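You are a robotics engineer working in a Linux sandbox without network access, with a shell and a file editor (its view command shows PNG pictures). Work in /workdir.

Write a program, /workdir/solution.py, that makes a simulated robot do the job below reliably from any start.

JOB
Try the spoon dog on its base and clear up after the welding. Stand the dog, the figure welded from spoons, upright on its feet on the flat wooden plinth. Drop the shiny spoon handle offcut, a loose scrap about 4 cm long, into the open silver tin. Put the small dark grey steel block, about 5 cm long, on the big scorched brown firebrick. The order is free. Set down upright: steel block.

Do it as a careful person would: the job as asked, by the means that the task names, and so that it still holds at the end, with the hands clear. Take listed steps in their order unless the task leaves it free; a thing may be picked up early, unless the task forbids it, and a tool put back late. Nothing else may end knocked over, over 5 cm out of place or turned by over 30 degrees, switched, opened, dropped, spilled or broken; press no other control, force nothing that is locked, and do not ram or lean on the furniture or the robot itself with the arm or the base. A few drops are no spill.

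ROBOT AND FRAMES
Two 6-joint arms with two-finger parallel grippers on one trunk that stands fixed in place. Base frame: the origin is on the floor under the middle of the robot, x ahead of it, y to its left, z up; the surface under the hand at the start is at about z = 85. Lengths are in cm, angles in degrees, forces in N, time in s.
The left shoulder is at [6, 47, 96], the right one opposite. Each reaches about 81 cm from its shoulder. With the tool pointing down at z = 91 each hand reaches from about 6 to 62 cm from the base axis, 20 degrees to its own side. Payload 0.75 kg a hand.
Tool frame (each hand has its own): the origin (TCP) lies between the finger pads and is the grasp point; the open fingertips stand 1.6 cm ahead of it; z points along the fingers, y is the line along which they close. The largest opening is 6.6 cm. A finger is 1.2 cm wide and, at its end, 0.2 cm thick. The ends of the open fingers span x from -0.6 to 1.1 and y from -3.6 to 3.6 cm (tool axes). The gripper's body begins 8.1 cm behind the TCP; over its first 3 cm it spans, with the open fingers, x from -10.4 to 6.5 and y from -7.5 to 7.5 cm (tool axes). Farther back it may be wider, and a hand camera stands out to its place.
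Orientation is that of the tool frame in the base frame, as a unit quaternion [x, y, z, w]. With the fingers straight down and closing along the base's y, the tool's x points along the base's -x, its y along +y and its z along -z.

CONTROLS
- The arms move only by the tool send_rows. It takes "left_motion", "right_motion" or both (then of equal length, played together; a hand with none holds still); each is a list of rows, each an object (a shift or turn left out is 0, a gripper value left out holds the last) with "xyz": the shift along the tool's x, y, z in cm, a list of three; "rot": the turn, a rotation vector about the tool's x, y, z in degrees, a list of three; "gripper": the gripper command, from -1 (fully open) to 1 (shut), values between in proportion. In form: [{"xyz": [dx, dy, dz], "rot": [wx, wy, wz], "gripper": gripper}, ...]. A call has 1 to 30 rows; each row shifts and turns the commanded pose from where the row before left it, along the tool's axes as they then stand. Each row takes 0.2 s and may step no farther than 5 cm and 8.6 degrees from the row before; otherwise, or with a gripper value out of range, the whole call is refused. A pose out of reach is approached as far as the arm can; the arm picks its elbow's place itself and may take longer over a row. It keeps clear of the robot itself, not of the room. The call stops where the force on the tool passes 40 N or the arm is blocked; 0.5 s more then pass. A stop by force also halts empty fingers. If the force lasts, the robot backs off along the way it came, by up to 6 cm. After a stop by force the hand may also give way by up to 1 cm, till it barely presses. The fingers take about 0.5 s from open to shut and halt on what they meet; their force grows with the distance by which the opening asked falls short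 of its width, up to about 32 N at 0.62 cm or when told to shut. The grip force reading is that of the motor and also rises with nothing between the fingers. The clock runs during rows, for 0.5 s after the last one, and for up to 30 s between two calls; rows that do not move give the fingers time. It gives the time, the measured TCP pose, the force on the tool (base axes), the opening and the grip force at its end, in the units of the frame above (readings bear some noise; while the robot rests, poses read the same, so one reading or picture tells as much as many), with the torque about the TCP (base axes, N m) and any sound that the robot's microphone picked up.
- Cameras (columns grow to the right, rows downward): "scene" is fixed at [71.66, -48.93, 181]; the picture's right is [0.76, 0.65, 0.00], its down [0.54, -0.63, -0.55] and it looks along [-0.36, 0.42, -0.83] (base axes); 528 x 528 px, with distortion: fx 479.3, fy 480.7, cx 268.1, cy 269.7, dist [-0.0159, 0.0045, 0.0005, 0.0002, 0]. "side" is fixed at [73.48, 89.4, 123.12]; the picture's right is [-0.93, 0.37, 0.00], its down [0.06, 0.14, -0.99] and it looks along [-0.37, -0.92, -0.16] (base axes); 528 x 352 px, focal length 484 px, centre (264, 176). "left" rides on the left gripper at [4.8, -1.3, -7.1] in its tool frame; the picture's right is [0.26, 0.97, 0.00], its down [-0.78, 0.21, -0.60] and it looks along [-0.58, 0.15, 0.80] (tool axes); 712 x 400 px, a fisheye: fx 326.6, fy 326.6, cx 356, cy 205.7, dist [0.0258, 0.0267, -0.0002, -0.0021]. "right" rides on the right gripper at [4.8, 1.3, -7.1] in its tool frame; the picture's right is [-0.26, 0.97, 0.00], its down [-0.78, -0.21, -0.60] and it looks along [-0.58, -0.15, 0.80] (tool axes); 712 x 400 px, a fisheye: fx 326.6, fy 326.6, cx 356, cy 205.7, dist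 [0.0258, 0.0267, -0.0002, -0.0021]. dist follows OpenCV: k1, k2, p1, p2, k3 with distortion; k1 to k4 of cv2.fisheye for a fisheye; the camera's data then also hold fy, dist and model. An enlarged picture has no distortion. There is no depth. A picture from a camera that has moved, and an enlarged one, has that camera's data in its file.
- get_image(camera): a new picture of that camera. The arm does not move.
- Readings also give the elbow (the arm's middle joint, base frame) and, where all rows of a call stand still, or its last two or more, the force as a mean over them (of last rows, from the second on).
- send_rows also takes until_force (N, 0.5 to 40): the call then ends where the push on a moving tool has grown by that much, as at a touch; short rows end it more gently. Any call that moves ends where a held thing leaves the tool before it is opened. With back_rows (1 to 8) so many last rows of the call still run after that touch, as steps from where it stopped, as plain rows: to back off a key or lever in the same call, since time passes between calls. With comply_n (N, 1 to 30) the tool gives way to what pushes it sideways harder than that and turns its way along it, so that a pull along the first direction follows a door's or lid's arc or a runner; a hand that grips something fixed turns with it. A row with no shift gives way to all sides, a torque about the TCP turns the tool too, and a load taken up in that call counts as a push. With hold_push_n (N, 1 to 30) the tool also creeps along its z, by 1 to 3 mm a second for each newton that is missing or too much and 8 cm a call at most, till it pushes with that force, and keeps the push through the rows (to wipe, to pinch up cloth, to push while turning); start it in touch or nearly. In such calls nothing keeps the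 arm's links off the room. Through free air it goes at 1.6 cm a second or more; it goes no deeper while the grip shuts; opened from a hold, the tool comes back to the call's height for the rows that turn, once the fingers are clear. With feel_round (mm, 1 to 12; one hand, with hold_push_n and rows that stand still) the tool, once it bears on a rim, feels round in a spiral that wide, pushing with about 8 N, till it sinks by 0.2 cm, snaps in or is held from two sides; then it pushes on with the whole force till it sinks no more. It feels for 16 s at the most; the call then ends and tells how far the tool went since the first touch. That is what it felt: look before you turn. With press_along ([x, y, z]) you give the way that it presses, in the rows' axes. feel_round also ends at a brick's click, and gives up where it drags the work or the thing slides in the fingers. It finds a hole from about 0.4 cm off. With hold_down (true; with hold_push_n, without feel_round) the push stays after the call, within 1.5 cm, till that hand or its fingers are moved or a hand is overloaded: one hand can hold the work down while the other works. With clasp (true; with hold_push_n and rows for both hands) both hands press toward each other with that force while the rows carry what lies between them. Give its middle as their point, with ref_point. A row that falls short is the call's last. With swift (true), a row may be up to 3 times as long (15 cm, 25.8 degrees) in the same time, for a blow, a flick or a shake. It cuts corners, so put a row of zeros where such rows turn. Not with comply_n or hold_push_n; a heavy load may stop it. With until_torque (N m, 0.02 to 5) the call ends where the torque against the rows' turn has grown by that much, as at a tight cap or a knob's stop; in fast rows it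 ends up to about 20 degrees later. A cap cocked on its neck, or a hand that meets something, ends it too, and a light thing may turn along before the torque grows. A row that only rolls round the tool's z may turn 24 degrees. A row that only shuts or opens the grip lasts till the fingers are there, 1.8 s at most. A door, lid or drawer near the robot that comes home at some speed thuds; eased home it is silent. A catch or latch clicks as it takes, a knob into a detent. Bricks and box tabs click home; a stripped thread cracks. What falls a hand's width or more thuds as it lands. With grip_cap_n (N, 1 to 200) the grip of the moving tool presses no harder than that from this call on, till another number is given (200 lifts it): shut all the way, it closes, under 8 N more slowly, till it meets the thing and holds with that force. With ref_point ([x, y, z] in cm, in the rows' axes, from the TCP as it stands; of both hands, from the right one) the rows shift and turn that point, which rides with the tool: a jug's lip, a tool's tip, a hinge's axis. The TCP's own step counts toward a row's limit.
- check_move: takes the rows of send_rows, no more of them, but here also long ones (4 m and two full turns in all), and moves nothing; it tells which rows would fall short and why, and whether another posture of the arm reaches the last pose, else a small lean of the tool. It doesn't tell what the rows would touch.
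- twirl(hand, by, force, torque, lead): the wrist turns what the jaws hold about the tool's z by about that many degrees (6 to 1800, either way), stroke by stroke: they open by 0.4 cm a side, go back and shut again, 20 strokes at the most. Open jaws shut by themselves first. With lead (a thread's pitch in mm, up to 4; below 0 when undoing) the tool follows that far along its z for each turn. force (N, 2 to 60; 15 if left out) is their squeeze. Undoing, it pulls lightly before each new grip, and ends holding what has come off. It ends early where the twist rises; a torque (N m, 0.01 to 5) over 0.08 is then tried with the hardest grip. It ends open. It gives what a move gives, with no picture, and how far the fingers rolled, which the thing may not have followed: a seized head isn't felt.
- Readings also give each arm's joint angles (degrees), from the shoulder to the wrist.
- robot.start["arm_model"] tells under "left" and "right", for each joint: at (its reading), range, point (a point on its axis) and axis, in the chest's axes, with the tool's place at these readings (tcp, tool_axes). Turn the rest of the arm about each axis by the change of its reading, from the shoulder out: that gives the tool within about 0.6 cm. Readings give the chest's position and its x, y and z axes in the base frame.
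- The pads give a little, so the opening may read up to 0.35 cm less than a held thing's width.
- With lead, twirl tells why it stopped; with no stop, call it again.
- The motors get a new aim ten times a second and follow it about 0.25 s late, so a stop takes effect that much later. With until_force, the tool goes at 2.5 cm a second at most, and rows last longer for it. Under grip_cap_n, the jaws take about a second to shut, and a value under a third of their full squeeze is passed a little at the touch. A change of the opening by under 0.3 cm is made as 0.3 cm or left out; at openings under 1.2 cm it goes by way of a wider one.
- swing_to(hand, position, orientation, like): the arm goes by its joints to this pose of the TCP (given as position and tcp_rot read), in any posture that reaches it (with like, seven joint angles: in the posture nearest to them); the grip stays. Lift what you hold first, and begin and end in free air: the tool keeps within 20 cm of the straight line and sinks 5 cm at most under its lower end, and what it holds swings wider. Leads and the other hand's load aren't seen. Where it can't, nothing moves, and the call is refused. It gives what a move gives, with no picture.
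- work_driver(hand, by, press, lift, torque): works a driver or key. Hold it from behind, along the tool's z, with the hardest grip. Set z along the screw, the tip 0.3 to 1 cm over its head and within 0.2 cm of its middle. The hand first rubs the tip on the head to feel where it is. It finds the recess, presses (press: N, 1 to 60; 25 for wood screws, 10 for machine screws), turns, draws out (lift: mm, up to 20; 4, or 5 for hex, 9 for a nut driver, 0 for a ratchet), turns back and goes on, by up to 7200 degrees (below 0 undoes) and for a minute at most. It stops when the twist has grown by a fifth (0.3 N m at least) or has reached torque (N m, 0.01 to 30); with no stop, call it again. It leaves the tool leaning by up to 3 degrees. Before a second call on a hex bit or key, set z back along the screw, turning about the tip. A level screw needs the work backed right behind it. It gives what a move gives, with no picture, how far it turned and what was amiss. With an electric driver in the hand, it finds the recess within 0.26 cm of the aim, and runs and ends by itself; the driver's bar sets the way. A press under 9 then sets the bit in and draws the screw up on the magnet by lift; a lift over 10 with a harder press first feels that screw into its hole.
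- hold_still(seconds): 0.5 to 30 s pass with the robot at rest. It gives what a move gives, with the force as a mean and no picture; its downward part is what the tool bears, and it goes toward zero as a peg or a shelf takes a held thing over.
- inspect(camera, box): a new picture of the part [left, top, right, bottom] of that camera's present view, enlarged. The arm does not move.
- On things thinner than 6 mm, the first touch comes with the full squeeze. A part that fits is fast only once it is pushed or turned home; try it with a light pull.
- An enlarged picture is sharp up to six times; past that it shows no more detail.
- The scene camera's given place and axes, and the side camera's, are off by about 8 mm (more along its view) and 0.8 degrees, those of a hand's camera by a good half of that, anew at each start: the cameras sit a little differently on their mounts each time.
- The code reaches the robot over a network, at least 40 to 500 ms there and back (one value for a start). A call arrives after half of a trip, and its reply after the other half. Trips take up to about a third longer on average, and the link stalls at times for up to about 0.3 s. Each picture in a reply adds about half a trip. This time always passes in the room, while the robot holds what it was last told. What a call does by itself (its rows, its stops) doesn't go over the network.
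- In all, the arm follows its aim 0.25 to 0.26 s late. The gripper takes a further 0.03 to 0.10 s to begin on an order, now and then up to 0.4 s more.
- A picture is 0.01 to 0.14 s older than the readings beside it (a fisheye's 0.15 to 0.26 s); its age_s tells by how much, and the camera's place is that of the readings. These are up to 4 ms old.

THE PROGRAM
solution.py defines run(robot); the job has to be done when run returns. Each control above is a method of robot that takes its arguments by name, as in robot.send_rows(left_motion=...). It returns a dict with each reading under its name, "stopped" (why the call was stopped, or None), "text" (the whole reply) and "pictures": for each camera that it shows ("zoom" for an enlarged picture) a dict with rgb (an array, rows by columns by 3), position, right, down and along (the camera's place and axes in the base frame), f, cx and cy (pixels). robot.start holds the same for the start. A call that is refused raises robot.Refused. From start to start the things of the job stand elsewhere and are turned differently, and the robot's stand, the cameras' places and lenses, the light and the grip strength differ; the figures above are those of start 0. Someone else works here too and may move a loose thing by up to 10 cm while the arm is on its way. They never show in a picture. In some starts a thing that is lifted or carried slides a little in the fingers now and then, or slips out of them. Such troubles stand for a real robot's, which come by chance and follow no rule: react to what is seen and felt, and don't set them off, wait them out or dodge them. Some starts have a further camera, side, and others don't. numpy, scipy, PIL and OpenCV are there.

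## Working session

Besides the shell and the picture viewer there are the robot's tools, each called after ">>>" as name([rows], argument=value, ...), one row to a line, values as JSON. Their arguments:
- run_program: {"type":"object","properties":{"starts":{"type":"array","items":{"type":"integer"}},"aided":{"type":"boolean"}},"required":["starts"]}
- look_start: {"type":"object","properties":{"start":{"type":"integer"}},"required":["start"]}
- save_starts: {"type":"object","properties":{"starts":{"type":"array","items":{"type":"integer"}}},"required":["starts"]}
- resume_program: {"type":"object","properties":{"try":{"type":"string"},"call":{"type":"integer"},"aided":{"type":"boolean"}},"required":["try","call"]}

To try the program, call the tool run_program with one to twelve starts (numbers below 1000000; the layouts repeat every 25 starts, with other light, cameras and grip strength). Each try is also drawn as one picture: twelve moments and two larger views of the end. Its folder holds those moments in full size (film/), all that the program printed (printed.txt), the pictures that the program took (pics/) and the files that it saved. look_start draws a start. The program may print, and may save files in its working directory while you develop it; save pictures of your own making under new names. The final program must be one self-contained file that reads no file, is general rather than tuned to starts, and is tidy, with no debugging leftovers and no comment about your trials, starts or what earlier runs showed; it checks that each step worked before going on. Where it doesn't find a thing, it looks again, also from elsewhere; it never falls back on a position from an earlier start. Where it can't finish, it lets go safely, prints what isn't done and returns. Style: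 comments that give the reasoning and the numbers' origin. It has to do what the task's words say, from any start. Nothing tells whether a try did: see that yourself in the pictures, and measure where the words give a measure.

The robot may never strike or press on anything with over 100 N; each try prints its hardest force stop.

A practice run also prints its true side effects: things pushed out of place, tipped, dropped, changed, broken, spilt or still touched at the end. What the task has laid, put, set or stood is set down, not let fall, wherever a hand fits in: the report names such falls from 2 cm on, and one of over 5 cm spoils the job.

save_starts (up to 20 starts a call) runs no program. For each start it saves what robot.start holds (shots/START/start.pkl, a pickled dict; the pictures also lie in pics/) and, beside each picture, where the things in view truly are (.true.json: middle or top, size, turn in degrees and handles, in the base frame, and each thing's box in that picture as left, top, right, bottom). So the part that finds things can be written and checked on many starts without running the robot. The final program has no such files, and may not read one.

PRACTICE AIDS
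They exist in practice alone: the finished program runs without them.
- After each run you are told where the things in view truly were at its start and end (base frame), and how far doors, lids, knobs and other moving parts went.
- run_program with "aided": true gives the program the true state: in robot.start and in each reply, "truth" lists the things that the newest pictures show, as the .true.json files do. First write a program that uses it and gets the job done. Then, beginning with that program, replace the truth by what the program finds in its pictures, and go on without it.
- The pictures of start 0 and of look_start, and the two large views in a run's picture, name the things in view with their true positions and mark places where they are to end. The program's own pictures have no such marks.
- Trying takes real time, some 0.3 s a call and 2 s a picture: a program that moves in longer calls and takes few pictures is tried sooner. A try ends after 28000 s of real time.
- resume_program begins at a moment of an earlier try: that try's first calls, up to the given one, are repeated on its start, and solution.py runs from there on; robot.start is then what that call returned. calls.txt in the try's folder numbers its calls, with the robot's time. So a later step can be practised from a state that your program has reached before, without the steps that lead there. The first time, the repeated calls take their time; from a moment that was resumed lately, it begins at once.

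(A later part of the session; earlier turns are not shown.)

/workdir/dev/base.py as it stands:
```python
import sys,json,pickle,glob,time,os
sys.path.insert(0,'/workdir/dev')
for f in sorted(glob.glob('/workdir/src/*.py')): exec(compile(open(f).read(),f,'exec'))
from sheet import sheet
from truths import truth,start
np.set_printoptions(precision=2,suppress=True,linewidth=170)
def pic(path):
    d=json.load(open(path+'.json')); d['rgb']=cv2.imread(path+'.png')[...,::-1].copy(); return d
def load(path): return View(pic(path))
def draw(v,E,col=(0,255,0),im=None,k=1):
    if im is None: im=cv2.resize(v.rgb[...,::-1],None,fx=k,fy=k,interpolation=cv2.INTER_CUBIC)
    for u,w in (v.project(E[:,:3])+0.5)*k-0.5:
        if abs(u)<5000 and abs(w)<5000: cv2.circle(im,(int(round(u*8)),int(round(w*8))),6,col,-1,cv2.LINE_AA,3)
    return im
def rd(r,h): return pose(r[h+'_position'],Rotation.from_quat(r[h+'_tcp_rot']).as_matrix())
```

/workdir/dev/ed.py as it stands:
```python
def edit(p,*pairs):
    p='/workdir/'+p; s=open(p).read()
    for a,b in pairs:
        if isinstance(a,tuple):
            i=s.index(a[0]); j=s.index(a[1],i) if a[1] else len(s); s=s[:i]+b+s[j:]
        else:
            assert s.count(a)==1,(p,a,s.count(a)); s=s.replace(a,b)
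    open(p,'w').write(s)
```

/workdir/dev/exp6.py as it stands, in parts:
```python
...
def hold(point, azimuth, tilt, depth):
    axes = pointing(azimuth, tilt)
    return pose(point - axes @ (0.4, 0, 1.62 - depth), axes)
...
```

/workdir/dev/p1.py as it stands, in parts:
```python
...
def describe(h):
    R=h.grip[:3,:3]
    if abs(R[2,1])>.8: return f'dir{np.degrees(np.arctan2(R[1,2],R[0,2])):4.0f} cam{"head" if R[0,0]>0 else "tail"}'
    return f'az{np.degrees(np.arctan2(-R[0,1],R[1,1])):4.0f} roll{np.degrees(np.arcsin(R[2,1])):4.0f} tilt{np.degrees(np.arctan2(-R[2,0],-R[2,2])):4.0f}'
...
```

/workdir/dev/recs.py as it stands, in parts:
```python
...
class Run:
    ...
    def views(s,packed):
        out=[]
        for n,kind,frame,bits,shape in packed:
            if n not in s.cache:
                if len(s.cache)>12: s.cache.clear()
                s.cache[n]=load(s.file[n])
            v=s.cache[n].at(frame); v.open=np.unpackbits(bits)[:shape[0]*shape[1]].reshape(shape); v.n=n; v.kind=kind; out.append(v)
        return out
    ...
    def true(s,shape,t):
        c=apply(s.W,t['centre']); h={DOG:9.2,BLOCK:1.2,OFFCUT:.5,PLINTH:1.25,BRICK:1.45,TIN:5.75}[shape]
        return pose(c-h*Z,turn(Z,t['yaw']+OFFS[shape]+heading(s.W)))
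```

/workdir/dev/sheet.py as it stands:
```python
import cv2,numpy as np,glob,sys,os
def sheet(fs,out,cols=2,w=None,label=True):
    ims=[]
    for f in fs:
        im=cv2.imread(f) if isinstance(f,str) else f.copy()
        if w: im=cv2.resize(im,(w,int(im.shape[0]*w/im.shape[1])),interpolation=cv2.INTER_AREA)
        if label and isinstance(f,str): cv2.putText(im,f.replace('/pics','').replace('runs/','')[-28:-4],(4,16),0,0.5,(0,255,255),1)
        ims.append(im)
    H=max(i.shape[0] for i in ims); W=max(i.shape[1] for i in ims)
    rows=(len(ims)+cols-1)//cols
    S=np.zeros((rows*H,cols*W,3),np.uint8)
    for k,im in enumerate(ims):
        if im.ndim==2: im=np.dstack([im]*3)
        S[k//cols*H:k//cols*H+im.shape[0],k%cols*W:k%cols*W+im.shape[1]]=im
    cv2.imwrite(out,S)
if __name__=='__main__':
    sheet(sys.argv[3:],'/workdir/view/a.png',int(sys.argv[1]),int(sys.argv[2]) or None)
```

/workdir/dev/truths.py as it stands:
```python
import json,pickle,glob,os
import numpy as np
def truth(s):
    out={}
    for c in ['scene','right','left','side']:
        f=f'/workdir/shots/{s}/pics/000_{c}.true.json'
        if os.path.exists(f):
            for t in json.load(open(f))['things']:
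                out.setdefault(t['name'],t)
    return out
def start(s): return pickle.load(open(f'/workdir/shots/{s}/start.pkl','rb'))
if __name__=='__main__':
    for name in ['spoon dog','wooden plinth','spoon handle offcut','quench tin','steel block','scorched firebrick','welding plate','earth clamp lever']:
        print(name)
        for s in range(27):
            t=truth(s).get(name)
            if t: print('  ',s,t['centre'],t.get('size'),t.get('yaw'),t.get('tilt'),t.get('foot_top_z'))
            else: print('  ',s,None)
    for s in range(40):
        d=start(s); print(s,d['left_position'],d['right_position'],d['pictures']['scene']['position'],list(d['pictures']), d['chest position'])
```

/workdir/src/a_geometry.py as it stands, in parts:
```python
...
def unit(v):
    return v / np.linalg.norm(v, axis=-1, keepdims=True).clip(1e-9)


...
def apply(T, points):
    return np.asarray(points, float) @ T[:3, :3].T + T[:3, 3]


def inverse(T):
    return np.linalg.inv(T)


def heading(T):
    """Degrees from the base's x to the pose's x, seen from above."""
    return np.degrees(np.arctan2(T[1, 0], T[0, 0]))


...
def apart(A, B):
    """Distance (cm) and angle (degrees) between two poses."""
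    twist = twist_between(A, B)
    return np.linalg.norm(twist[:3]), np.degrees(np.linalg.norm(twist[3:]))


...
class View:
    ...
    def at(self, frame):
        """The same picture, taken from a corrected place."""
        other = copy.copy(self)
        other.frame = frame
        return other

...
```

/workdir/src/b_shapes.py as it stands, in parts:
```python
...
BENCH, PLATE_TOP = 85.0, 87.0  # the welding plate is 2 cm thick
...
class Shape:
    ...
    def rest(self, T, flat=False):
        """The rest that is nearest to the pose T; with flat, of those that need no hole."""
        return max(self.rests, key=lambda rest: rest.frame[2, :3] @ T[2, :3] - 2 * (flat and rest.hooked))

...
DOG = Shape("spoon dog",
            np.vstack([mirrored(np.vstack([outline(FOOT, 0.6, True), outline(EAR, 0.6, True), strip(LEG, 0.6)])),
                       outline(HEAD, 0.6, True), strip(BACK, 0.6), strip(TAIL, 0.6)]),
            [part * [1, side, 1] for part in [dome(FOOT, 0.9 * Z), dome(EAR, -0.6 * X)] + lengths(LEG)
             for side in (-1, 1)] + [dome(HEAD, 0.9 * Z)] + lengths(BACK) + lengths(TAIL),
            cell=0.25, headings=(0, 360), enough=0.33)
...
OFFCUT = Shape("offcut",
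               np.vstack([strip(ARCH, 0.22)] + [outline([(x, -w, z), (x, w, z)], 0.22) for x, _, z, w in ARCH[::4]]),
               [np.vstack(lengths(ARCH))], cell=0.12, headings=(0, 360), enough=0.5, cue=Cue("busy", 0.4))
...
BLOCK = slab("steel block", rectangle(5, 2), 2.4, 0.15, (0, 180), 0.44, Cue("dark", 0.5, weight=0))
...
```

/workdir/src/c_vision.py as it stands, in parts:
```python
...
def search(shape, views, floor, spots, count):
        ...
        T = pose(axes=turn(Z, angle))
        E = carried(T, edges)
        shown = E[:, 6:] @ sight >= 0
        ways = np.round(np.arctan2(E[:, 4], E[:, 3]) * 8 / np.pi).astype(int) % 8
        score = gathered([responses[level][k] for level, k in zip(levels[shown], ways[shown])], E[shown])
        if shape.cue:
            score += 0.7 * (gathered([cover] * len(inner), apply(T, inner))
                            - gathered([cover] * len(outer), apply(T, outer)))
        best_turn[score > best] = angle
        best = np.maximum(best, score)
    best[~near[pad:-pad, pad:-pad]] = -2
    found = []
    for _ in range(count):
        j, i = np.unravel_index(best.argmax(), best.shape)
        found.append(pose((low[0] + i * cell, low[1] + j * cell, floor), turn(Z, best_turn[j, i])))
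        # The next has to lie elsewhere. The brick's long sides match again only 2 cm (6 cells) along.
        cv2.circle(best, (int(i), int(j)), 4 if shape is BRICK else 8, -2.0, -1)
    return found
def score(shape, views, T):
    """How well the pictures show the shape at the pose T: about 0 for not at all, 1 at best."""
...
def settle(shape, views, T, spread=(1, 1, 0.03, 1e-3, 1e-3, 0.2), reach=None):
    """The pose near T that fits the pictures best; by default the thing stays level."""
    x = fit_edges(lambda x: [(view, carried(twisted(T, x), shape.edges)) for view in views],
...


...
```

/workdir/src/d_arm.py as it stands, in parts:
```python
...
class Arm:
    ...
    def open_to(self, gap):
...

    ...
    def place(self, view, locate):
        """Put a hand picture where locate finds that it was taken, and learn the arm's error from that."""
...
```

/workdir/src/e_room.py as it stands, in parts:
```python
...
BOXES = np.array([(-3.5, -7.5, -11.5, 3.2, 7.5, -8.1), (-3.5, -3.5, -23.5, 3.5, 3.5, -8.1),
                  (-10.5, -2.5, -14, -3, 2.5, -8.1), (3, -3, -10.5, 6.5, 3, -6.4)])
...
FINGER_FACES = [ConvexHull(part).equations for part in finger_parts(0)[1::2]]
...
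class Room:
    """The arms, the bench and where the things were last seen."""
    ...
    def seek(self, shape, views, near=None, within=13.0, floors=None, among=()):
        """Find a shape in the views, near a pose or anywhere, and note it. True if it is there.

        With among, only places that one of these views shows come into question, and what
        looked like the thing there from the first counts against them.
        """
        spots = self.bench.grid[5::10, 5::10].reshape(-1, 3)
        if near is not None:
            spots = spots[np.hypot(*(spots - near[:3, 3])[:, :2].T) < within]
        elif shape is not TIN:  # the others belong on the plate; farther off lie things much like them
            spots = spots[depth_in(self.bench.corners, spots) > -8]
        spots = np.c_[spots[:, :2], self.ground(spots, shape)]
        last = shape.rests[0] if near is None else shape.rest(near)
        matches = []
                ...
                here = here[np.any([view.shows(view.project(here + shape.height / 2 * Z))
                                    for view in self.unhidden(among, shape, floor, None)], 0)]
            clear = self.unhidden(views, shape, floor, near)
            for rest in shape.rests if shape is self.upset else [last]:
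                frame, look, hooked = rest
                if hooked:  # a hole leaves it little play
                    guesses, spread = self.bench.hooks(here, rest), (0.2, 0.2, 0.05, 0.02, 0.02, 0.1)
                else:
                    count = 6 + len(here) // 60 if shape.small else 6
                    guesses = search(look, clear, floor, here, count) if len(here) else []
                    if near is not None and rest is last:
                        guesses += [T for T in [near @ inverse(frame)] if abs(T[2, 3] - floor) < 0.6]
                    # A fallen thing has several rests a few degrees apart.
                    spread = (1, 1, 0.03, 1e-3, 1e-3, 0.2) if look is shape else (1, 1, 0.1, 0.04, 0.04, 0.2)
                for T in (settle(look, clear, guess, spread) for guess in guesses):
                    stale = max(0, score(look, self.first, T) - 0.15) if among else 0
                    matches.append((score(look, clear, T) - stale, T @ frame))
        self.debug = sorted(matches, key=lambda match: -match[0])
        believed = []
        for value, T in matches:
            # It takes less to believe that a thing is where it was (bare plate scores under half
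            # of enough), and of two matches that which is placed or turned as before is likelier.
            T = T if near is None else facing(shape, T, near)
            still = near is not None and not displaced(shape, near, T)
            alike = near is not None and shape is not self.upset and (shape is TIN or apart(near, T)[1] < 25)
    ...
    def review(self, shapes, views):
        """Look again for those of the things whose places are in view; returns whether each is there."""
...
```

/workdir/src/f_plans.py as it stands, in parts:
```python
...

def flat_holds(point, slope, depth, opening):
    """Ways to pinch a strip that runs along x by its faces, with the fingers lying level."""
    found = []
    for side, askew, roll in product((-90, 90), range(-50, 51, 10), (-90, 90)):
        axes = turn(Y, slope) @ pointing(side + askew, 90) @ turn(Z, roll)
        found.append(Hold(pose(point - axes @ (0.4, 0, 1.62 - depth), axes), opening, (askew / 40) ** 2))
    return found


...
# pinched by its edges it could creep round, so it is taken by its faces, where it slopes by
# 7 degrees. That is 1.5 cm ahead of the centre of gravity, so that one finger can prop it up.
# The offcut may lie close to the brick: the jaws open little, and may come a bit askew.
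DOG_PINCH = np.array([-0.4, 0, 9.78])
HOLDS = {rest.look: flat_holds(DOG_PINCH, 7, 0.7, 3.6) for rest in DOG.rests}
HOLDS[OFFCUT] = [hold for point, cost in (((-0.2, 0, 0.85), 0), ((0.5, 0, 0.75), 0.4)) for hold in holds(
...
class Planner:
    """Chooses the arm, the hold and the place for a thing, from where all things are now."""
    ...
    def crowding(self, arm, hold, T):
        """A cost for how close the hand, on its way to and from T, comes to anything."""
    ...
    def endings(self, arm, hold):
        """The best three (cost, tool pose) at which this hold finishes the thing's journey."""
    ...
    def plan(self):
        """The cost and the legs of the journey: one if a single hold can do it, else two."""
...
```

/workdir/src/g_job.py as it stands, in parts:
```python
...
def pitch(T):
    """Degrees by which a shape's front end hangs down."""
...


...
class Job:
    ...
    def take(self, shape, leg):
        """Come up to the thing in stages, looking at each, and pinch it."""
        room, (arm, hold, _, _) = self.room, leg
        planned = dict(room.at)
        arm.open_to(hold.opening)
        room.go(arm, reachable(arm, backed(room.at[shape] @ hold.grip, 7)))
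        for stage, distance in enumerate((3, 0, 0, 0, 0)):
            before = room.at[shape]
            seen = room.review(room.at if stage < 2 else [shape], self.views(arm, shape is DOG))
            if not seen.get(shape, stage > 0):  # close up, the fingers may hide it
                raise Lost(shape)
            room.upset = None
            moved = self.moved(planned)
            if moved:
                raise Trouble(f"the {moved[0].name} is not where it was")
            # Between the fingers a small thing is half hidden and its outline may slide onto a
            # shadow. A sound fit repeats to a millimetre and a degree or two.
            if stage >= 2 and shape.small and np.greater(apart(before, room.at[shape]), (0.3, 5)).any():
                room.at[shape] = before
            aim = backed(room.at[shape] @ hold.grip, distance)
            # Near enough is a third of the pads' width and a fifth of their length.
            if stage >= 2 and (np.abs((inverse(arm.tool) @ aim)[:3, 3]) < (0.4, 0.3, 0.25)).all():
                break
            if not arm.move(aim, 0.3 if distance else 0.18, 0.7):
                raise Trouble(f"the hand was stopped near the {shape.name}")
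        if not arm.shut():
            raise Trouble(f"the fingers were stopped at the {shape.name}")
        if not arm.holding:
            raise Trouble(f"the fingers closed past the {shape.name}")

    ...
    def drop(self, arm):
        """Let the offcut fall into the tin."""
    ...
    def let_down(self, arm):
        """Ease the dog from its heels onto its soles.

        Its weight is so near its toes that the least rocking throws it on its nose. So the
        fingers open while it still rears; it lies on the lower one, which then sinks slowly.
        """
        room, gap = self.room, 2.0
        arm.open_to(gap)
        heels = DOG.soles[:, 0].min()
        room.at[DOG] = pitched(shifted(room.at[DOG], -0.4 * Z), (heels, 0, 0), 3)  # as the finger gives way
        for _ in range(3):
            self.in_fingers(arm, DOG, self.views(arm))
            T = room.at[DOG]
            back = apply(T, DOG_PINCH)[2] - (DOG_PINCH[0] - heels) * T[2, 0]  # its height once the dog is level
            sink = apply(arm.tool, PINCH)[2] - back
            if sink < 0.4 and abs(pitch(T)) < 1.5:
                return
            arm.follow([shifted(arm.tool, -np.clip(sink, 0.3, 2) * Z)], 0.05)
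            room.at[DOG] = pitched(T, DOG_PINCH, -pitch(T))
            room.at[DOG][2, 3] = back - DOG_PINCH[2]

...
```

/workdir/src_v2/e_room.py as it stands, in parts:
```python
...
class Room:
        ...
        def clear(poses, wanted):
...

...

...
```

View /workdir/view/a.png

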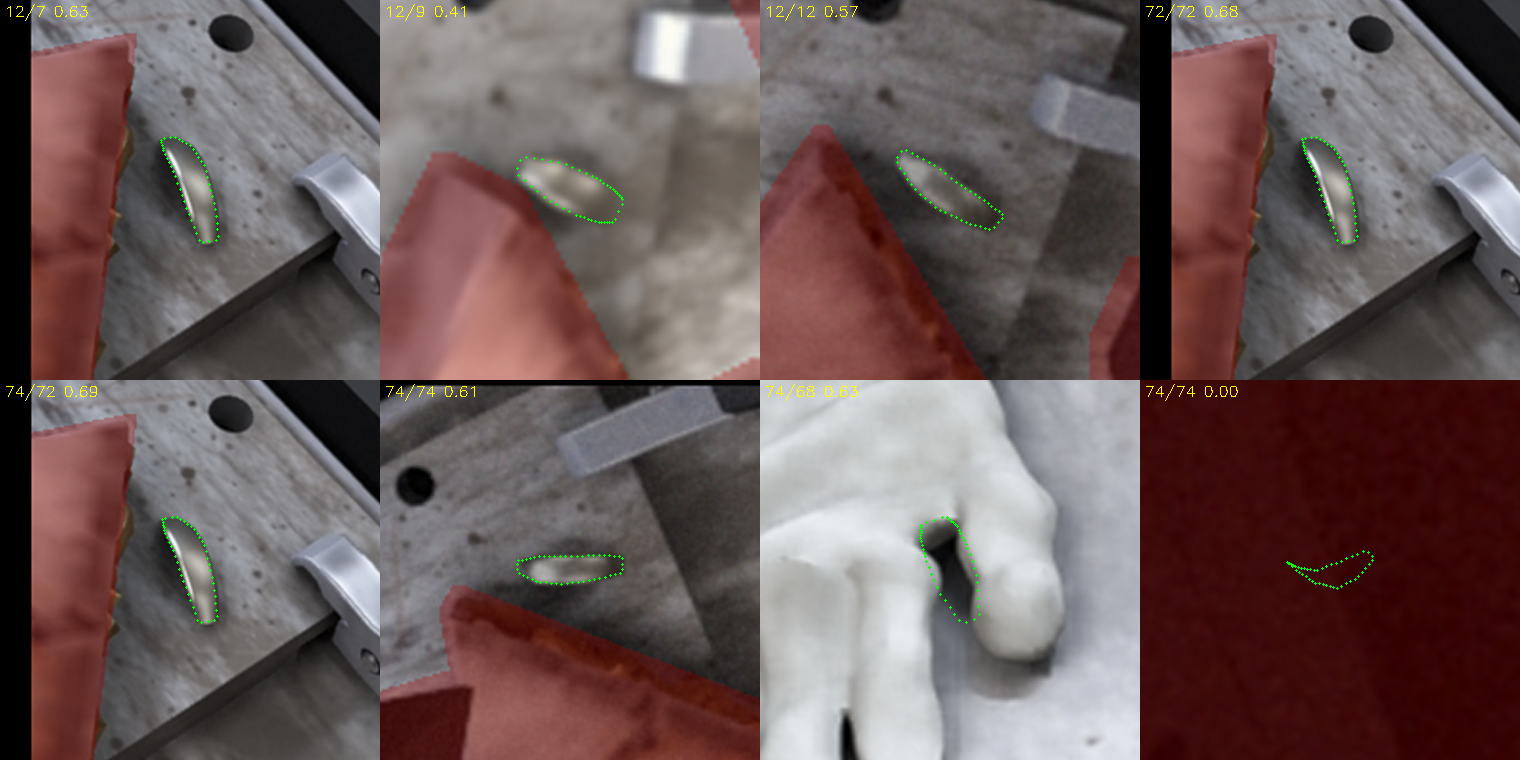

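```bash
cd /workdir/dev && cat > q45.py <<'E'
from recs import *
import base
run=Run(sys.argv[1]); shape=OFFCUT
r=[r for r in run.rec if r[0]=='seek' and r[1]==shape.name][0]
room=run.room(r[5]); room.at.pop(shape,None); views=run.views(r[2]); T=run.true(shape,r[6]); print(T[:3,3],heading(T))
g=Room.seek.__globals__; S=g['search']
def spy(look,clear,floor,here,count):
    print('spots',len(here),'count',count,'nearest spot',np.linalg.norm(here-T[:3,3],axis=1).min())
    f=S(look,clear,floor,here,80)
    for k,U in enumerate(f):
        if apart(U,T)[0]<2.5: V=settle(look,clear,U); print('  rank',k,U[:3,3],heading(U),'->',V[:3,3],heading(V),score(look,clear,V))
    for sub in ([v for v in clear if v.kind=='zoom'],clear[-1:],clear[-2:-1],clear[:-2]+clear[-1:]):
        print([v.n for v in sub],[(k,U[:2,3].round(1),round(heading(U))) for k,U in enumerate(S(look,sub,floor,here,80)) if apart(U,T)[0]<1.5])
    return f[:count]
g['search']=spy
print(room.seek(shape,views,floors=[87.]))
E
python3 q45.py 039_start230
```

```text
[30.28 25.85 87.  ] 66.97992273185632
spots 1100 count 24 nearest spot 0.4456148761023401
  rank 34 [30.46 25.79 87.  ] 68.96901461175138 -> [30.47 25.85 87.01] 67.92309433639232 0.5386743707834868
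  rank 55 [29.98 24.59 87.  ] 75.23892503100151 -> [30.11 24.99 87.  ] 69.99354108350843 0.42267383719180424
  rank 61 [30.46 23.75 87.  ] 68.96901461175138 -> [30.82 24.12 86.98] 60.147725279130974 0.24866299183249746
  rank 76 [30.7  26.75 87.  ] 75.23892503100151 -> [30.6  26.22 87.  ] 69.97608194478069 0.42059793463213246
  rank 77 [29.5  23.51 87.  ] -90.3938519722446 -> [29.53 23.36 86.99] -90.40250551880139 0.19197414141371766
[3, 4, 5, 6, 7] [(10, array([30.5, 26. ]), 69), (39, array([30.2, 24.5]), -84), (42, array([30.8, 27. ]), -109)]
[12] [(1, array([30.5, 25.8]), 69), (21, array([30.1, 24.8]), -109), (55, array([31.3, 25.2]), -147), (77, array([30.7, 26.7]), 75)]
[9] [(13, array([30. , 24.6]), 75), (38, array([30.5, 25.8]), 69), (70, array([29.5, 25.5]), -84)]
[3, 4, 5, 6, 7, 12] [(18, array([30.5, 25.9]), 69), (66, array([30.1, 24.9]), -109)]
False
```

```bash
cd /workdir/dev && cat > q46.py <<'E'
# rank of the true offcut / block in the survey's coarse search
from recs import *
import time
g=Room.seek.__globals__; S=g['search']; out={OFFCUT:[],BLOCK:[]}
class Stop(Exception): pass
for d in sorted(glob.glob('/workdir/runs/0[2-9]*/rec.pkl')):
    name=d.split('/')[-2]
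    if name[:3] not in('026','027','030','031','038','039'): continue
    run=Run(name)
    for shape in (OFFCUT,BLOCK):
        r=[r for r in run.rec if r[0]=='seek' and r[1]==shape.name][0]
        if not r[6]: continue
        room=run.room(r[5]); room.at.pop(shape,None); views=run.views(r[2]); T=run.true(shape,r[6])
        def spy(look,clear,floor,here,count):
            f=S(look,clear,floor,here,90)
            out[shape].append(next((k for k,U in enumerate(f) if apart(U,T)[0]<.7 and abs((heading(U)-heading(T)+90)%180-90)<15),99)); raise Stop
        g['search']=spy
        try: room.seek(shape,views,floors=[87.])
        except Stop: pass
    print(name,out[OFFCUT][-1],out[BLOCK][-1],end=' | ',flush=True)
for k,v in out.items(): print('\n',k.name,sorted(v))
E
timeout 560 python3 -u q46.py
```

```text
026_start104 0 0 | 026_start105 7 0 | 026_start110 0 0 | 026_start112 0 0 | 026_start113 3 0 | 026_start115 0 6 | 026_start116 0 3 | 026_start118 0 1 | 026_start119 3 0 | 026_start120 1 0 | 026_start122 0 0 | 026_start123 3 3 | 027_start101 0 1 | 027_start103 99 99 | 027_start108 0 1 | 027_start112 1 0 | 027_start119 3 0 | 027_start124 0 0 | 030_start202 0 3 | 030_start203 0 0 | 030_start204 1 0 | 030_start206 0 2 | 030_start209 0 4 | 030_start210 0 0 | 030_start211 0 0 | 030_start214 0 0 | 031_start210 1 0 | 031_start211 0 0 | 031_start215 1 0 | 031_start217 1 0 | 031_start218 0 0 | 031_start219 0 0 | 031_start221 0 0 | 031_start222 0 0 | 038_start225 2 0 | 038_start233 0 0 | 038_start234 0 0 | 038_start237 0 0 | 038_start241 0 0 | 038_start243 1 3 | 038_start244 5 0 | 038_start248 0 0 | 039_start226 0 0 | 039_start227 0 1 | 039_start228 0 0 | 039_start229 0 0 | 039_start230 34 0 | 039_start244 4 0 | 
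 offcut [0, 0, 0, 0, 0, 0, 0, 0, 0, 0, 0, 0, 0, 0, 0, 0, 0, 0, 0, 0, 0, 0, 0, 0, 0, 0, 0, 0, 0, 0, 0, 1, 1, 1, 1, 1, 1, 1, 2, 3, 3, 3, 3, 4, 5, 7, 34, 99]

 steel block [0, 0, 0, 0, 0, 0, 0, 0, 0, 0, 0, 0, 0, 0, 0, 0, 0, 0, 0, 0, 0, 0, 0, 0, 0, 0, 0, 0, 0, 0, 0, 0, 0, 0, 0, 0, 1, 1, 1, 1, 2, 3, 3, 3, 3, 4, 6, 99]
```

```bash
cd /workdir/dev && sed -i 's/^    for k,U in enumerate(f):/    print([(tuple(U[:2,3].round().astype(int).tolist()),round(heading(U)),round(float(score(look,clear,settle(look,clear,U))),2)) for U in f[:36]])\n    for k,U in enumerate(f):/' q45.py && python3 q45.py 039_start230 | sed -n 3p; head -8 ../runs/027_start103/out.txt | cut -c1-150; grep -m2 "seek offcut\|seek steel" ../runs/027_start103/out.txt
```

```text
[((53, -13), 88, 0.2), ((53, -12), 88, 0.17), ((53, -15), -90, 0.26), ((53, -16), 88, 0.19), ((53, -17), 88, 0.22), ((53, -19), 88, 0.13), ((53, -11), 88, 0.22), ((53, -20), -90, 0.21), ((23, 28), -97, 0.24), ((53, -10), 88, 0.13), ((23, 1), -90, 0.13), ((53, -21), -90, 0.19), ((23, 3), -90, 0.13), ((23, 27), -90, 0.16), ((23, 0), 88, 0.13), ((23, 25), -90, 0.05), ((23, -4), -90, 0.07), ((23, 20), 82, 0.08), ((23, -9), -97, 0.1), ((23, 29), -90, 0.16), ((23, -5), -90, 0.11), ((23, -3), -90, 0.06), ((23, -6), 88, 0.09), ((23, 18), -97, 0.16), ((23, -1), -90, 0.1), ((23, 4), 88, 0.03), ((23, 24), -90, 0.09), ((23, -7), 88, 0.08), ((23, -10), 88, 0.11), ((23, 9), -90, 0.11), ((23, -11), 88, 0.13), ((23, 19), -97, 0.16), ((23, 17), -90, 0.02), ((23, 22), -90, 0.07), ((30, 26), 69, 0.54), ((23, 8), -90, 0.11)]
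[7] plate [np.float64(0.65), np.float64(0.41)]
[7]   seek tin True 0.94 2nd 0.38 [ 72.96 -11.08  85.  ] 1  | true [ 71.5 -13.1  90.7] yaw -126 tilt 0
[7]   seek spoon dog True 0.61 2nd 0.2 [ 45.15 -10.43  87.  ] 29  | true [ 43.6 -12.2  96.2] yaw 28 tilt 0
[7]   seek plinth True 0.97 2nd 0.72 [ 35.86 -36.17  87.  ] 175  | true [ 34.2 -37.9  88.2] yaw -6 tilt 0
[7]   seek firebrick True 0.83 2nd 0.51 [43.21  8.61 87.  ] 0  | true [41.9  6.8 88.5] yaw 0 tilt 0
[8] travel right True [ 28. -24. 113.] [26, 27] left 0.1 gap 6.59
[9]  look right (599, 660) [1.53 1.94 0.1 ] [ 0.4 -0.1 -0.8]
[10] travel right True [ 24. -47. 114.] [29, 30] left 0.1 gap 6.59
[12]   seek steel block True 0.65 2nd 0.52 [ 27.95 -14.27  87.01] 131  | true [ 26.4 -16.   88.2] yaw 132 tilt 0
[12]   seek offcut True 0.57 2nd 0.36 [31.84 11.32 87.  ] 68  | true [30.4  9.5 87.5] yaw 68 tilt 6
```

```bash
cd /workdir && python3 - <<'E'
import sys; sys.path.insert(0,'dev')
from ed import edit
edit('src/c_vision.py',
("""        best_turn[score > best] = angle
""","""        if shape.small:  # a long edge matches as well one length farther along, either way
            along = np.round(2 * shape.radius / cell * T[1::-1, 0]).astype(int)
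            score -= np.minimum(np.roll(score, along, (0, 1)), np.roll(score, -along, (0, 1))).clip(0)
        best_turn[score > best] = angle
"""))
edit('src/e_room.py',
("""        With among, only places that one of these views shows come into question, and what
        looked like the thing there from the first counts against them.
""","""        With among, only places that one of these views shows come into question. There, and
        off the plate, what looked like the thing from the first counts against a place.
"""),
("""                    stale = max(0, score(look, self.first, T) - 0.15) if among else 0
""","""                    strayed = among or floor == BENCH and shape.small
                    stale = max(0, score(look, self.first, T) - 0.15) if strayed else 0
"""))
edit('src/g_job.py',
("""            before = room.at[shape]
            seen = room.review(room.at if stage < 2 else [shape], self.views(arm, shape is DOG))
""","""            # Between the fingers a small thing is half hidden, and its outline would slide onto shadows.
            watched = room.at if stage < 2 else [] if shape.small else [shape]
            seen = room.review(watched, self.views(arm, shape is DOG))
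"""),
("""            # Between the fingers a small thing is half hidden and its outline may slide onto a
            # shadow. A sound fit repeats to a millimetre and a degree or two.
            if stage >= 2 and shape.small and np.greater(apart(before, room.at[shape]), (0.3, 5)).any():
                room.at[shape] = before
""",""))
E
cd dev; sed -i 's/^    print(name,out.*//' q46.py; timeout 570 python3 -u q46.py
```

```text
 offcut [0, 0, 0, 0, 0, 0, 0, 0, 0, 0, 0, 0, 0, 0, 0, 0, 0, 0, 0, 0, 0, 0, 0, 0, 0, 0, 0, 0, 0, 1, 1, 1, 1, 1, 1, 1, 1, 1, 1, 1, 2, 2, 2, 2, 2, 3, 18, 99]

 steel block [0, 0, 0, 0, 0, 0, 0, 0, 0, 0, 0, 0, 0, 0, 0, 0, 0, 0, 0, 0, 0, 0, 0, 0, 0, 0, 0, 0, 0, 0, 0, 0, 1, 1, 1, 1, 1, 1, 1, 1, 2, 2, 3, 3, 4, 4, 7, 99]
```

```bash
cd /workdir && python3 - <<'E'
import sys; sys.path.insert(0,'dev')
from ed import edit
edit('src/e_room.py',
("count = 6 + len(here) // 60 if shape.small else 6","count = 6 + len(here) // (30 if near is None else 60) if shape.small else 6"))
E
cd dev && cat > q47.py <<'E'
# dog let-downs: where the finger is along the back (u) and how deep, before and after opening
from base import *
rows=[]
for d in sorted(glob.glob('/workdir/runs/0[2-9]*/rec.pkl')):
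    name=d.split('/')[-2]
    if not(sys.argv[1]<=name[:3]<=sys.argv[2]): continue
    rec=pickle.load(open(d,'rb'))
    F=[r for r in rec if r[0]=='fingers' and r[1]=='spoon dog' and r[6]]
    for k,(a,b) in enumerate(zip(F,F[1:])):
        n,m=max(p[0] for p in a[2]),max(p[0] for p in b[2])
        if not(pitch(a[5])<-6 and a[6]['centre'][2]>100.3 and b[6]['centre'][2]<100.2 and m-n<8): continue
        def where(r):
            G=inverse(r[3])@r[5]; p=apply(G,(-.4,0,9.78)); u=G[:3,:3]@unit(np.array([5.53,0,-.68])); s=(0.4-p[0])/u[0]
            return -.4+s,1.62-(p+u*s)[2]
        rows.append((*where(a),*where(b),pitch(b[5]),b[6]['tilt'],(b[6]['yaw']-a[6]['yaw']+180)%360-180))
        if len(sys.argv)>3: print(name,n,np.round(rows[-1],2))
R=np.array(rows); np.set_printoptions(precision=2,suppress=True)
print(len(R),'u0 depth0 u1 depth1 pitch tilt dyaw'); print(np.percentile(R,[0,5,50,95,100],axis=0)); print('walk',np.percentile(R[:,2]-R[:,0],[0,5,50,95,100]),'lateral sd',(R[:,3]-R[:,1]).std().round(2),'yaw sd',R[:,6].std().round(1))
E
python3 q47.py 024 039
```

```text
71 u0 depth0 u1 depth1 pitch tilt dyaw
[[-1.17  0.24 -2.43  0.27 -8.01  1.   -7.  ]
 [-0.75  0.44 -1.63  0.48 -6.7   2.   -4.5 ]
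 [-0.42  0.71 -1.2   0.79 -4.77  5.    0.  ]
 [-0.18  1.03 -0.66  1.21 -2.76  7.    7.5 ]
 [ 0.07  1.51 -0.57  1.97 17.36 41.   16.  ]]
walk [-1.4  -1.12 -0.79 -0.35  0.  ] lateral sd 0.19 yaw sd 3.7
```

```bash
cd /workdir && cat dev/p5.py && cp -r src /tmp/src_before && python3 - <<'E'
import sys; sys.path.insert(0,'dev')
from ed import edit
edit('src/f_plans.py',
("""# 7 degrees. That is 1.5 cm ahead of the centre of gravity, so that one finger can prop it up.
""","""# 7 degrees. That is 2.2 cm ahead of the centre of gravity, so that one finger can prop it up.
"""),
("DOG_PINCH = np.array([-0.4, 0, 9.78])","DOG_PINCH = np.array([0.2, 0, 9.71])"),
("flat_holds(DOG_PINCH, 7, 0.7, 3.6)","flat_holds(DOG_PINCH, 7, 0.85, 3.6)"))
edit('src/g_job.py',
("""        fingers open while it still rears; it lies on the lower one, which then sinks slowly.
        \"\"\"
        room, gap = self.room, 2.0
        arm.open_to(gap)
""","""        fingers open while it still rears; it lies on the lower one, which then sinks slowly.
        They open only a little, for the back slides forward by 1.5 times that finger's drop.
        \"\"\"
        room = self.room
        arm.open_to(1.5)
"""),
("(heels, 0, 0), 3)  # as","(heels, 0, 0), 2)  # as"),
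("""            if sink < 0.4 and abs(pitch(T)) < 1.5:
""","""            if sink < (0.35 if abs(pitch(T)) < 1.5 else 0):  # the back has 0.6 cm of play either way
"""))
E
cd dev && timeout 570 python3 -u p5.py $(seq 0 12) 2>&1 | cut -c1-220
```

```text
from p1 import *
# heights at which loads are carried
def report(room,shape,leg,job):
    A=room.at[shape]@leg.hold.grip; leg.arm.read=A; B=job.over_end(shape,leg); leg.arm.read=leg.arm.home; t0=time.time()
    c,way=room.route(leg.arm,A,B,2,shape,leg.hold.grip); t0=time.time()-t0
    if way is None: return 'NOWAY'
    P=np.array([apply(T@inverse(leg.hold.grip),shape.soles) for T in way]); ob=(apply(room.at[TIN if shape is DOG else DOG],(TIN if shape is DOG else DOG).body),room.obstacles(but=shape)[2])
    cl=np.array([room.clearance(leg.arm,T,2,ob) for T in way])
    h=np.array([(p[:,2]-room.ground(p)).min() for p in P]); rear=np.array([p[:,0].mean()-room.bench.rear for p in P])
    return f'n{len(way)} h{h.max():.0f}/{h.mean():.0f} rear{rear[h>2.6].min(initial=99):.0f} dog{cl[:,0].min():.1f}({cl[0,0]:.1f}) low{cl[:,1].min():.1f} {c:.0f}'
if __name__=='__main__':
  for n in map(int,sys.argv[1:]):
    room=R(n); job=Job.__new__(Job); job.room=room; job.binned=False; t0=time.time(); order=job.order() if "S" not in os.environ else 0; out=[f"{time.time()-t0:.0f}s"]
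    for shape in [eval(x) for x in os.environ['S'].split(',')] if 'S' in os.environ else order:
        for k in range(3):
            t0=time.time(); pl=Planner(room,shape)
            try: leg=pl.leg()
            except Trouble: out.append('FAIL '+shape.name); break
            out.append(f'{shape.name[-5:]} {leg.arm.side[0]}{"" if leg.last else " RL"} c{pl.debug:.1f} {time.time()-t0:.0f}s '+report(room,shape,leg,job))
            room.at[shape]=leg.target@inverse(leg.hold.grip)
            if leg.last: break
        if shape is OFFCUT: room.at.pop(OFFCUT)
    print(n,' | '.join(out),flush=True)
0 99s | block l c2.4 17s n11 h4/3 rear6 dog4.5(5.4) low1.8 71 | ffcut r c12.7 7s n26 h22/13 rear8 dog4.8(8.0) low0.8 520 | n dog r c1.4 0s n10 h4/2 rear15 dog8.0(8.0) low3.0 50
1 38s | ffcut l c12.7 12s n22 h16/7 rear8 dog1.8(8.0) low1.0 332 | block l c4.1 11s n13 h4/3 rear7 dog3.2(3.2) low1.9 147 | FAIL spoon dog
2 97s | n dog l c3.4 1s n11 h4/2 rear13 dog8.0(8.0) low3.0 55 | block l c1.8 15s n11 h5/3 rear7 dog8.0(8.0) low2.2 74 | ffcut l c7.3 5s n21 h15/7 rear8 dog8.0(8.0) low1.0 243
3 67s | n dog r c1.8 1s n12 h4/2 rear12 dog8.0(8.0) low2.8 60 | ffcut r c12.3 7s n28 h15/6 rear8 dog2.6(8.0) low0.8 354 | block l c3.3 10s n13 h5/3 rear11 dog8.0(8.0) low1.9 81
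4 58s | block l c2.4 14s n10 h4/3 rear8 dog4.9(5.0) low1.9 63 | n dog l c3.1 0s n10 h4/2 rear15 dog8.0(8.0) low3.0 47 | ffcut l c7.9 8s n24 h15/7 rear8 dog8.0(8.0) low1.0 266
```

```bash
cd /workdir; pgrep -af python | head; cat dev/p1.py; grep -n "DOG_PINCH\|open_to(1.5)" src/*.py
```

```text
from base import *
class A(Arm):
    def __init__(s,side):
        s.side,s.sign=side,1 if side=='left' else -1; s.shoulder=s.foot=np.array([6.,47*s.sign,96]); s.bias=np.zeros(6); s.measured=[]; s.gap=6.6; s.home=s.read=pose((24,47*s.sign,114),DOWN)
class R(Room):
    def __init__(s,n):
        tr=truth(n); tr=tr if isinstance(tr,dict) else {t['name']:t for t in tr}
        s.upset=None; s.arms=[A('left'),A('right')]; d=np.array(tr['spoon dog']['centre'][:2])
        s.bench=Bench(pose(np.r_[d-(4.85,3.05),87]))
        P=lambda n,z,dy:pose(np.r_[tr[n]['centre'][:2],z],turn(Z,tr[n]['yaw']+dy))
        s.at={DOG:P('spoon dog',87,180),PLINTH:P('wooden plinth',87,0),TIN:P('quench tin',85,0),BLOCK:P('steel block',87,90),
              BRICK:pose(np.r_[d+(-1.7,19.05),87]),OFFCUT:pose(np.r_[d+(-13.15,21.75),87],turn(Z,68))}
def describe(h):
    R=h.grip[:3,:3]
    if abs(R[2,1])>.8: return f'dir{np.degrees(np.arctan2(R[1,2],R[0,2])):4.0f} cam{"head" if R[0,0]>0 else "tail"}'
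    return f'az{np.degrees(np.arctan2(-R[0,1],R[1,1])):4.0f} roll{np.degrees(np.arcsin(R[2,1])):4.0f} tilt{np.degrees(np.arctan2(-R[2,0],-R[2,2])):4.0f}'
if __name__=='__main__':
  for n in map(int,sys.argv[1:]):
    room=R(n)
    for shape in [eval(x) for x in os.environ.get("S","OFFCUT,BLOCK,DOG").split(",")]:
        for k in range(3):
            t0=time.time(); pl=Planner(room,shape)
            try: leg=pl.leg()
            except Trouble as e: print(n,e,round(time.time()-t0,1)); break
            O=leg.target@inverse(leg.hold.grip)
            rel=inverse(room.at[BASES[shape]])@O
            print(f'{n:2} {shape.name[-6:]:6} {leg.arm.side:5}',describe(leg.hold),f'cost {pl.debug:.1f}','->' if leg.last else 'RELAY',(rel if leg.last else O)[:3,3].round(1),round(heading(rel if leg.last else O)),leg.arm.posture(leg.target)[3:].round(),f'{time.time()-t0:.1f}s')
            room.at[shape]=O
            if leg.last: break
        if shape is OFFCUT: room.at.pop(OFFCUT)
src/f_plans.py:38:DOG_PINCH = np.array([0.2, 0, 9.71])
src/f_plans.py:39:HOLDS = {rest.look: flat_holds(DOG_PINCH, 7, 0.85, 3.6) for rest in DOG.rests}
src/g_job.py:253:        arm.open_to(1.5)
src/g_job.py:259:            back = apply(T, DOG_PINCH)[2] - (DOG_PINCH[0] - heels) * T[2, 0]  # its height once the dog is level
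src/g_job.py:264:            room.at[DOG] = pitched(T, DOG_PINCH, -pitch(T))
src/g_job.py:265:            room.at[DOG][2, 3] = back - DOG_PINCH[2]
```

```bash
cd /workdir/dev && cat > p9.py <<'E'
# dog-only direct plans for pinch variants; (block in place / block gone)
from p1 import *
g=Planner.plan.__globals__
Planner.relay=lambda s,*a:(np.inf,None)
for n in map(int,sys.argv[1:]):
    out=[]
    for u,depth in ((-.4,.7),(-.1,.85),(.2,.7),(.2,.85)):
        H=flat_holds(np.array([u,0,10.11-.123*(u+3.07)]),7,depth,3.6)
        for k in g['HOLDS']:
            if k.name=='spoon dog': g['HOLDS'][k]=H
        s=''
        for gone in (0,1):
            room=R(n)
            if gone: room.at.pop(BLOCK); room.at.pop(OFFCUT)
            c,legs=Planner(room,DOG).plan()
            s+=f'{c:4.1f}'+(legs[0].arm.side[0]+describe(legs[0].hold)[3:7]+describe(legs[0].hold)[11] if legs else '      ')+' '
        out.append(s)
    print(f'{n:2}',' | '.join(out),flush=True)
E
(OMP_NUM_THREADS=1 timeout 550 python3 -u p9.py $(seq 0 12) > /tmp/p9a.txt 2>&1 & OMP_NUM_THREADS=1 timeout 550 python3 -u p9.py $(seq 13 24) > /tmp/p9b.txt 2>&1; wait); cat /tmp/p9a.txt /tmp/p9b.txt
```

```text
 0  1.5r -70t  1.3r -60h  |  1.6r -70t  1.3r -60h  |  1.7r -60h  1.4r -60h  |  1.6r -60h  1.4r -60h 
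 1  4.4l -50h  4.1l -50h  |  inf        inf        |  inf        inf        |  inf        inf       
 2  4.0l -60h  2.4l -60h  |  3.7l -60h  2.5l -60h  |  3.5l -60h  2.6l -60h  |  3.4l -60h  2.6l -60h 
 3  1.8r -60h  1.8r -60h  |  1.8r -60h  1.8r -60h  |  1.8r -60h  1.8r -60h  |  1.8r -60h  1.8r -60h 
 4  inf        2.9l -60h  |  inf        3.1l -60h  |  inf        3.1l -60h  |  inf        3.2l -60h 
 5  6.2l -50h  2.2l -60h  |  inf        2.2l -60h  |  4.1l -60h  2.2l -60h  |  4.1l -60h  2.2l -60h 
 6  5.2l -50h  4.9l -50h  |  inf        inf        |  inf        inf        |  inf        inf       
 7  3.0l -60h  3.0l -60h  |  3.2l -60h  3.2l -60h  |  3.3l -60h  3.3l -60h  |  3.3l -60h  3.3l -60h 
 8  4.8l -70t  2.8l -60h  |  4.1l -70t  2.9l -60h  |  4.1l -70t  2.9l -60h  |  4.1l -70t  3.0l -60h 
 9  inf        inf        |  inf        inf        |  inf        inf        |  inf        inf       
10  4.3l -50h  4.1l -50h  |  inf        inf        |  inf        inf        |  inf        inf       
11  6.5l -50h  4.5l -50h  |  inf        inf        |  inf        inf        |  inf        inf       
12  1.5r -70t  1.4r -60h  |  1.5r -70t  1.5r -60h  |  1.7r -70t  1.5r -60h  |  1.7r -70t  1.5r -60h 
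13  1.4r -60h  1.4r -60h  |  1.5r -60h  1.5r -60h  |  1.5r -60h  1.5r -60h  |  1.5r -60h  1.5r -60h 
14  5.1l -50h  5.0l -50h  |  inf        inf        |  inf        inf        |  inf        inf       
15  1.9l -60h  1.6l -60h  |  1.8l -60h  1.7l -60h  |  1.8l -60h  1.7l -60h  |  1.7l -60h  1.7l -60h 
16  1.7r -60h  1.3r -60h  |  1.6r -60h  1.3r -60h  |  1.5r -60h  1.4r -60h  |  1.5r -60h  1.4r -60h 
17  1.2r -70t  1.2r -70t  |  1.3r -70t  1.3r -70t  |  1.4r -60h  1.4r -60h  |  1.4r -70t  1.4r -70t 
18  2.9l -60h  2.6l -60h  |  2.9l -60h  2.7l -60h  |  2.9l -60h  2.8l -60h  |  2.9l -60h  2.8l -60h 
19  2.1r -70t  1.6r -60h  |  2.2r -70t  1.6r -60h  |  2.2r -60h  1.6r -60h  |  2.2r -60h  1.6r -60h 
20  inf        1.9l -60h  |  inf        2.0l -60h  |  inf        2.0l -60h  |  inf        2.1l -60h 
21  3.7r -70t  1.9r -60h  |  3.0r -70t  1.9r -60h  |  2.9r -70t  1.9r -60h  |  2.8r -70t  1.9r -60h 
22  4.0l -50h  4.0l -50h  |  inf        inf        |  inf        inf        |  inf        inf       
23  1.8l -60h  1.5l -60h  |  1.7l -60h  1.6l -60h  |  1.8l -60h  1.7l -60h  |  1.8l -60h  1.7l -60h 
24  inf        2.2l -60h  |  inf        2.2l -60h  |  inf        2.2l -60h  |  inf        2.3l -60h 
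```

```bash
cd /workdir/dev && cat > p10.py <<'E'
from p1 import *
room=R(1); pl=Planner(room,DOG); arm=room.arms[0]
for u,depth in ((-.4,.7),(-.4,.85),(-.1,.7),(.2,.7),(.2,.85),(.2,.6)):
    H=flat_holds(np.array([u,0,10.11-.123*(u+3.07)]),7,depth,3.6); out=[]
    for h in H:
        if describe(h) in('dir -50 camhead','dir -60 camhead','dir -70 camtail','dir -40 camhead'):
            T=room.at[DOG]@h.grip; body=apply(room.at[DOG],DOG.body)
            p=(body-T[:3,3])@T[:3,:3]; o=np.maximum(BOXES[:,:3]-p[:,None],p[:,None]-BOXES[:,3:]); d=(np.linalg.norm(o.clip(0),axis=-1)+o.max(-1).clip(None,0))-1
            p[:,1]=np.abs(p[:,1])-1.8; f=np.array([(p@pl_[:,:3].T+pl_[:,3]).max(1) for pl_ in FINGER_FACES]).T; d=np.c_[d,f]
            i,j=np.unravel_index(d.argmin(),d.shape)
            out.append(f'{describe(h)[4:]} {d.min():.2f} part{j} at{DOG.body[i].round(1)} cr {pl.crowding(arm,h,T):.1f} ends {len(pl.endings(arm,h))}')
    print(u,depth,*out,sep='\n   ')
E
python3 p10.py
```

```text
-0.4
   0.7
   -70 camtail 1.26 part4 at[ 1.4  0.1 10.1] cr 0.4 ends 3
   -60 camhead 1.23 part4 at[ 1.4  0.1 10.1] cr 0.2 ends 3
   -50 camhead 0.31 part2 at[-11.5   0.4  14. ] cr 1.5 ends 3
   -40 camhead -0.83 part2 at[-11.3   0.3  13.4] cr inf ends 0
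-0.4
   0.85
   -70 camtail 1.28 part4 at[ 1.4  0.1 10.1] cr 0.4 ends 3
   -60 camhead 1.25 part4 at[ 1.4  0.1 10.1] cr 0.2 ends 3
   -50 camhead 0.17 part2 at[-11.5   0.4  14. ] cr inf ends 0
   -40 camhead -0.98 part2 at[-11.3   0.3  13.4] cr inf ends 0
-0.1
   0.7
   -70 camtail 1.27 part4 at[ 1.4  0.1 10.1] cr 0.4 ends 3
   -60 camhead 1.25 part4 at[ 1.4  0.1 10.1] cr 0.2 ends 3
   -50 camhead 0.12 part2 at[-11.5   0.4  14. ] cr inf ends 3
   -40 camhead -1.06 part2 at[-11.3   0.3  13.4] cr inf ends 0
0.2
   0.7
   -70 camtail 1.28 part4 at[ 1.4  0.1 10.1] cr 0.5 ends 3
   -60 camhead 1.18 part2 at[-9.6  2.4  8. ] cr 0.2 ends 3
   -50 camhead -0.06 part2 at[-11.5   0.4  14. ] cr inf ends 0
   -40 camhead -1.23 part2 at[-11.3   0.3  13.4] cr inf ends 0
0.2
   0.85
   -70 camtail 1.30 part4 at[ 1.4  0.1 10.1] cr 0.5 ends 3
   -60 camhead 1.04 part2 at[-9.6  2.4  8. ] cr 0.2 ends 3
   -50 camhead -0.20 part2 at[-11.5   0.4  14. ] cr inf ends 3
   -40 camhead -1.23 part2 at[-11.3   0.3  13.4] cr inf ends 0
0.2
   0.6
   -70 camtail 1.27 part4 at[ 1.4  0.1 10.1] cr 0.6 ends 3
   -60 camhead 1.25 part4 at[ 1.4  0.1 10.1] cr 0.2 ends 3
   -50 camhead 0.03 part2 at[-11.5   0.4  14. ] cr inf ends 3
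   -40 camhead -1.20 part2 at[-11.3   0.3  13.4] cr inf ends 0
```

```bash
cd /workdir && python3 - <<'E'
import sys; sys.path.insert(0,'dev')
from ed import edit
edit('src/f_plans.py',
("def flat_holds(point, slope, depth, opening):","def flat_holds(point, slope, depth, opening, cost=0.0):"),
("range(-50, 51, 10), (-90, 90)):","range(-45, 46, 5), (-90, 90)):"),
("opening, (askew / 40) ** 2))","opening, cost + (askew / 40) ** 2))"),
("""# The offcut may lie close to the brick: the jaws open little, and may come a bit askew.
DOG_PINCH""","""# A hand that has to come much askew clears the tail only if it pinches 0.6 cm farther back.
DOG_PINCH"""),
("""HOLDS = {rest.look: flat_holds(DOG_PINCH, 7, 0.85, 3.6) for rest in DOG.rests}
""","""DOG_HOLDS = flat_holds(DOG_PINCH, 7, 0.85, 3.6) + flat_holds(DOG_PINCH - (0.6, 0, -0.07), 7, 0.7, 3.6, cost=2.5)
HOLDS = {rest.look: DOG_HOLDS for rest in DOG.rests}
# The offcut may lie close to the brick: the jaws open little, and may come a bit askew.
"""))
E
cd dev && cat > p9.py <<'E'
# dog-only plans (block in place / block gone)
from p1 import *
for n in map(int,sys.argv[1:]):
    s=''
    for gone in (0,1):
        room=R(n); t0=time.time()
        if gone: room.at.pop(BLOCK); room.at.pop(OFFCUT)
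        c,legs=Planner(room,DOG).plan()
        s+=f'{c:4.1f} '+' + '.join(l.arm.side[0]+describe(l.hold)[3:7]+describe(l.hold)[11]+('*' if l.hold.cost>=2.5 else '') for l in legs or [])+f' {time.time()-t0:.0f}s | '
    print(f'{n:2}',s,flush=True)
E
(OMP_NUM_THREADS=1 timeout 550 python3 -u p9.py $(seq 0 12) > /tmp/p9a.txt 2>&1 & OMP_NUM_THREADS=1 timeout 550 python3 -u p9.py $(seq 13 24) > /tmp/p9b.txt 2>&1; wait); cat /tmp/p9a.txt /tmp/p9b.txt
```

```text
 0  1.6 r -65h 1s |  1.4 r -60h 1s | 
 1  4.0 l -55h 1s |  4.0 l -55h 1s | 
 2  3.4 l -60h 2s |  2.6 l -60h 2s | 
 3  1.8 r -60h 5s |  1.8 r -60h 5s | 
 4  inf  1s |  3.1 l -60h 1s | 
 5  3.4 l -65t 1s |  2.2 l -60h 1s | 
 6  4.2 l -55h 3s |  4.2 l -55h 2s | 
 7  3.3 l -60h 1s |  3.3 l -60h 1s | 
 8  4.1 l -70t 1s |  2.9 l -65h 1s | 
 9  6.3 l -60h + l -90t 23s |  6.3 l -60h + l -90t 23s | 
10  5.0 l -55h 1s |  5.0 l -55h 1s | 
11  6.8 l -55h 1s |  4.9 l -55h 1s | 
12  1.7 r -70t 4s |  1.5 r -60h 4s | 
13  1.5 r -60h 2s |  1.5 r -60h 2s | 
14  7.6 l -50h* 1s |  7.5 l -50h* 1s | 
15  1.7 l -60h 1s |  1.7 l -60h 1s | 
16  1.5 r -60h 1s |  1.4 r -60h 1s | 
17  1.3 r -65h 1s |  1.3 r -65h 1s | 
18  2.9 l -60h 1s |  2.8 l -60h 1s | 
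19  2.0 r -65h 2s |  1.6 r -60h 2s | 
20  inf  27s |  2.1 l -60h 3s | 
21  2.8 r -70t 2s |  1.9 r -60h 2s | 
22  4.0 l -55h 1s |  4.0 l -55h 1s | 
23  1.8 l -60h 1s |  1.7 l -60h 1s | 
24  5.3 l -65t 1s |  2.3 l -60h 1s | 
```

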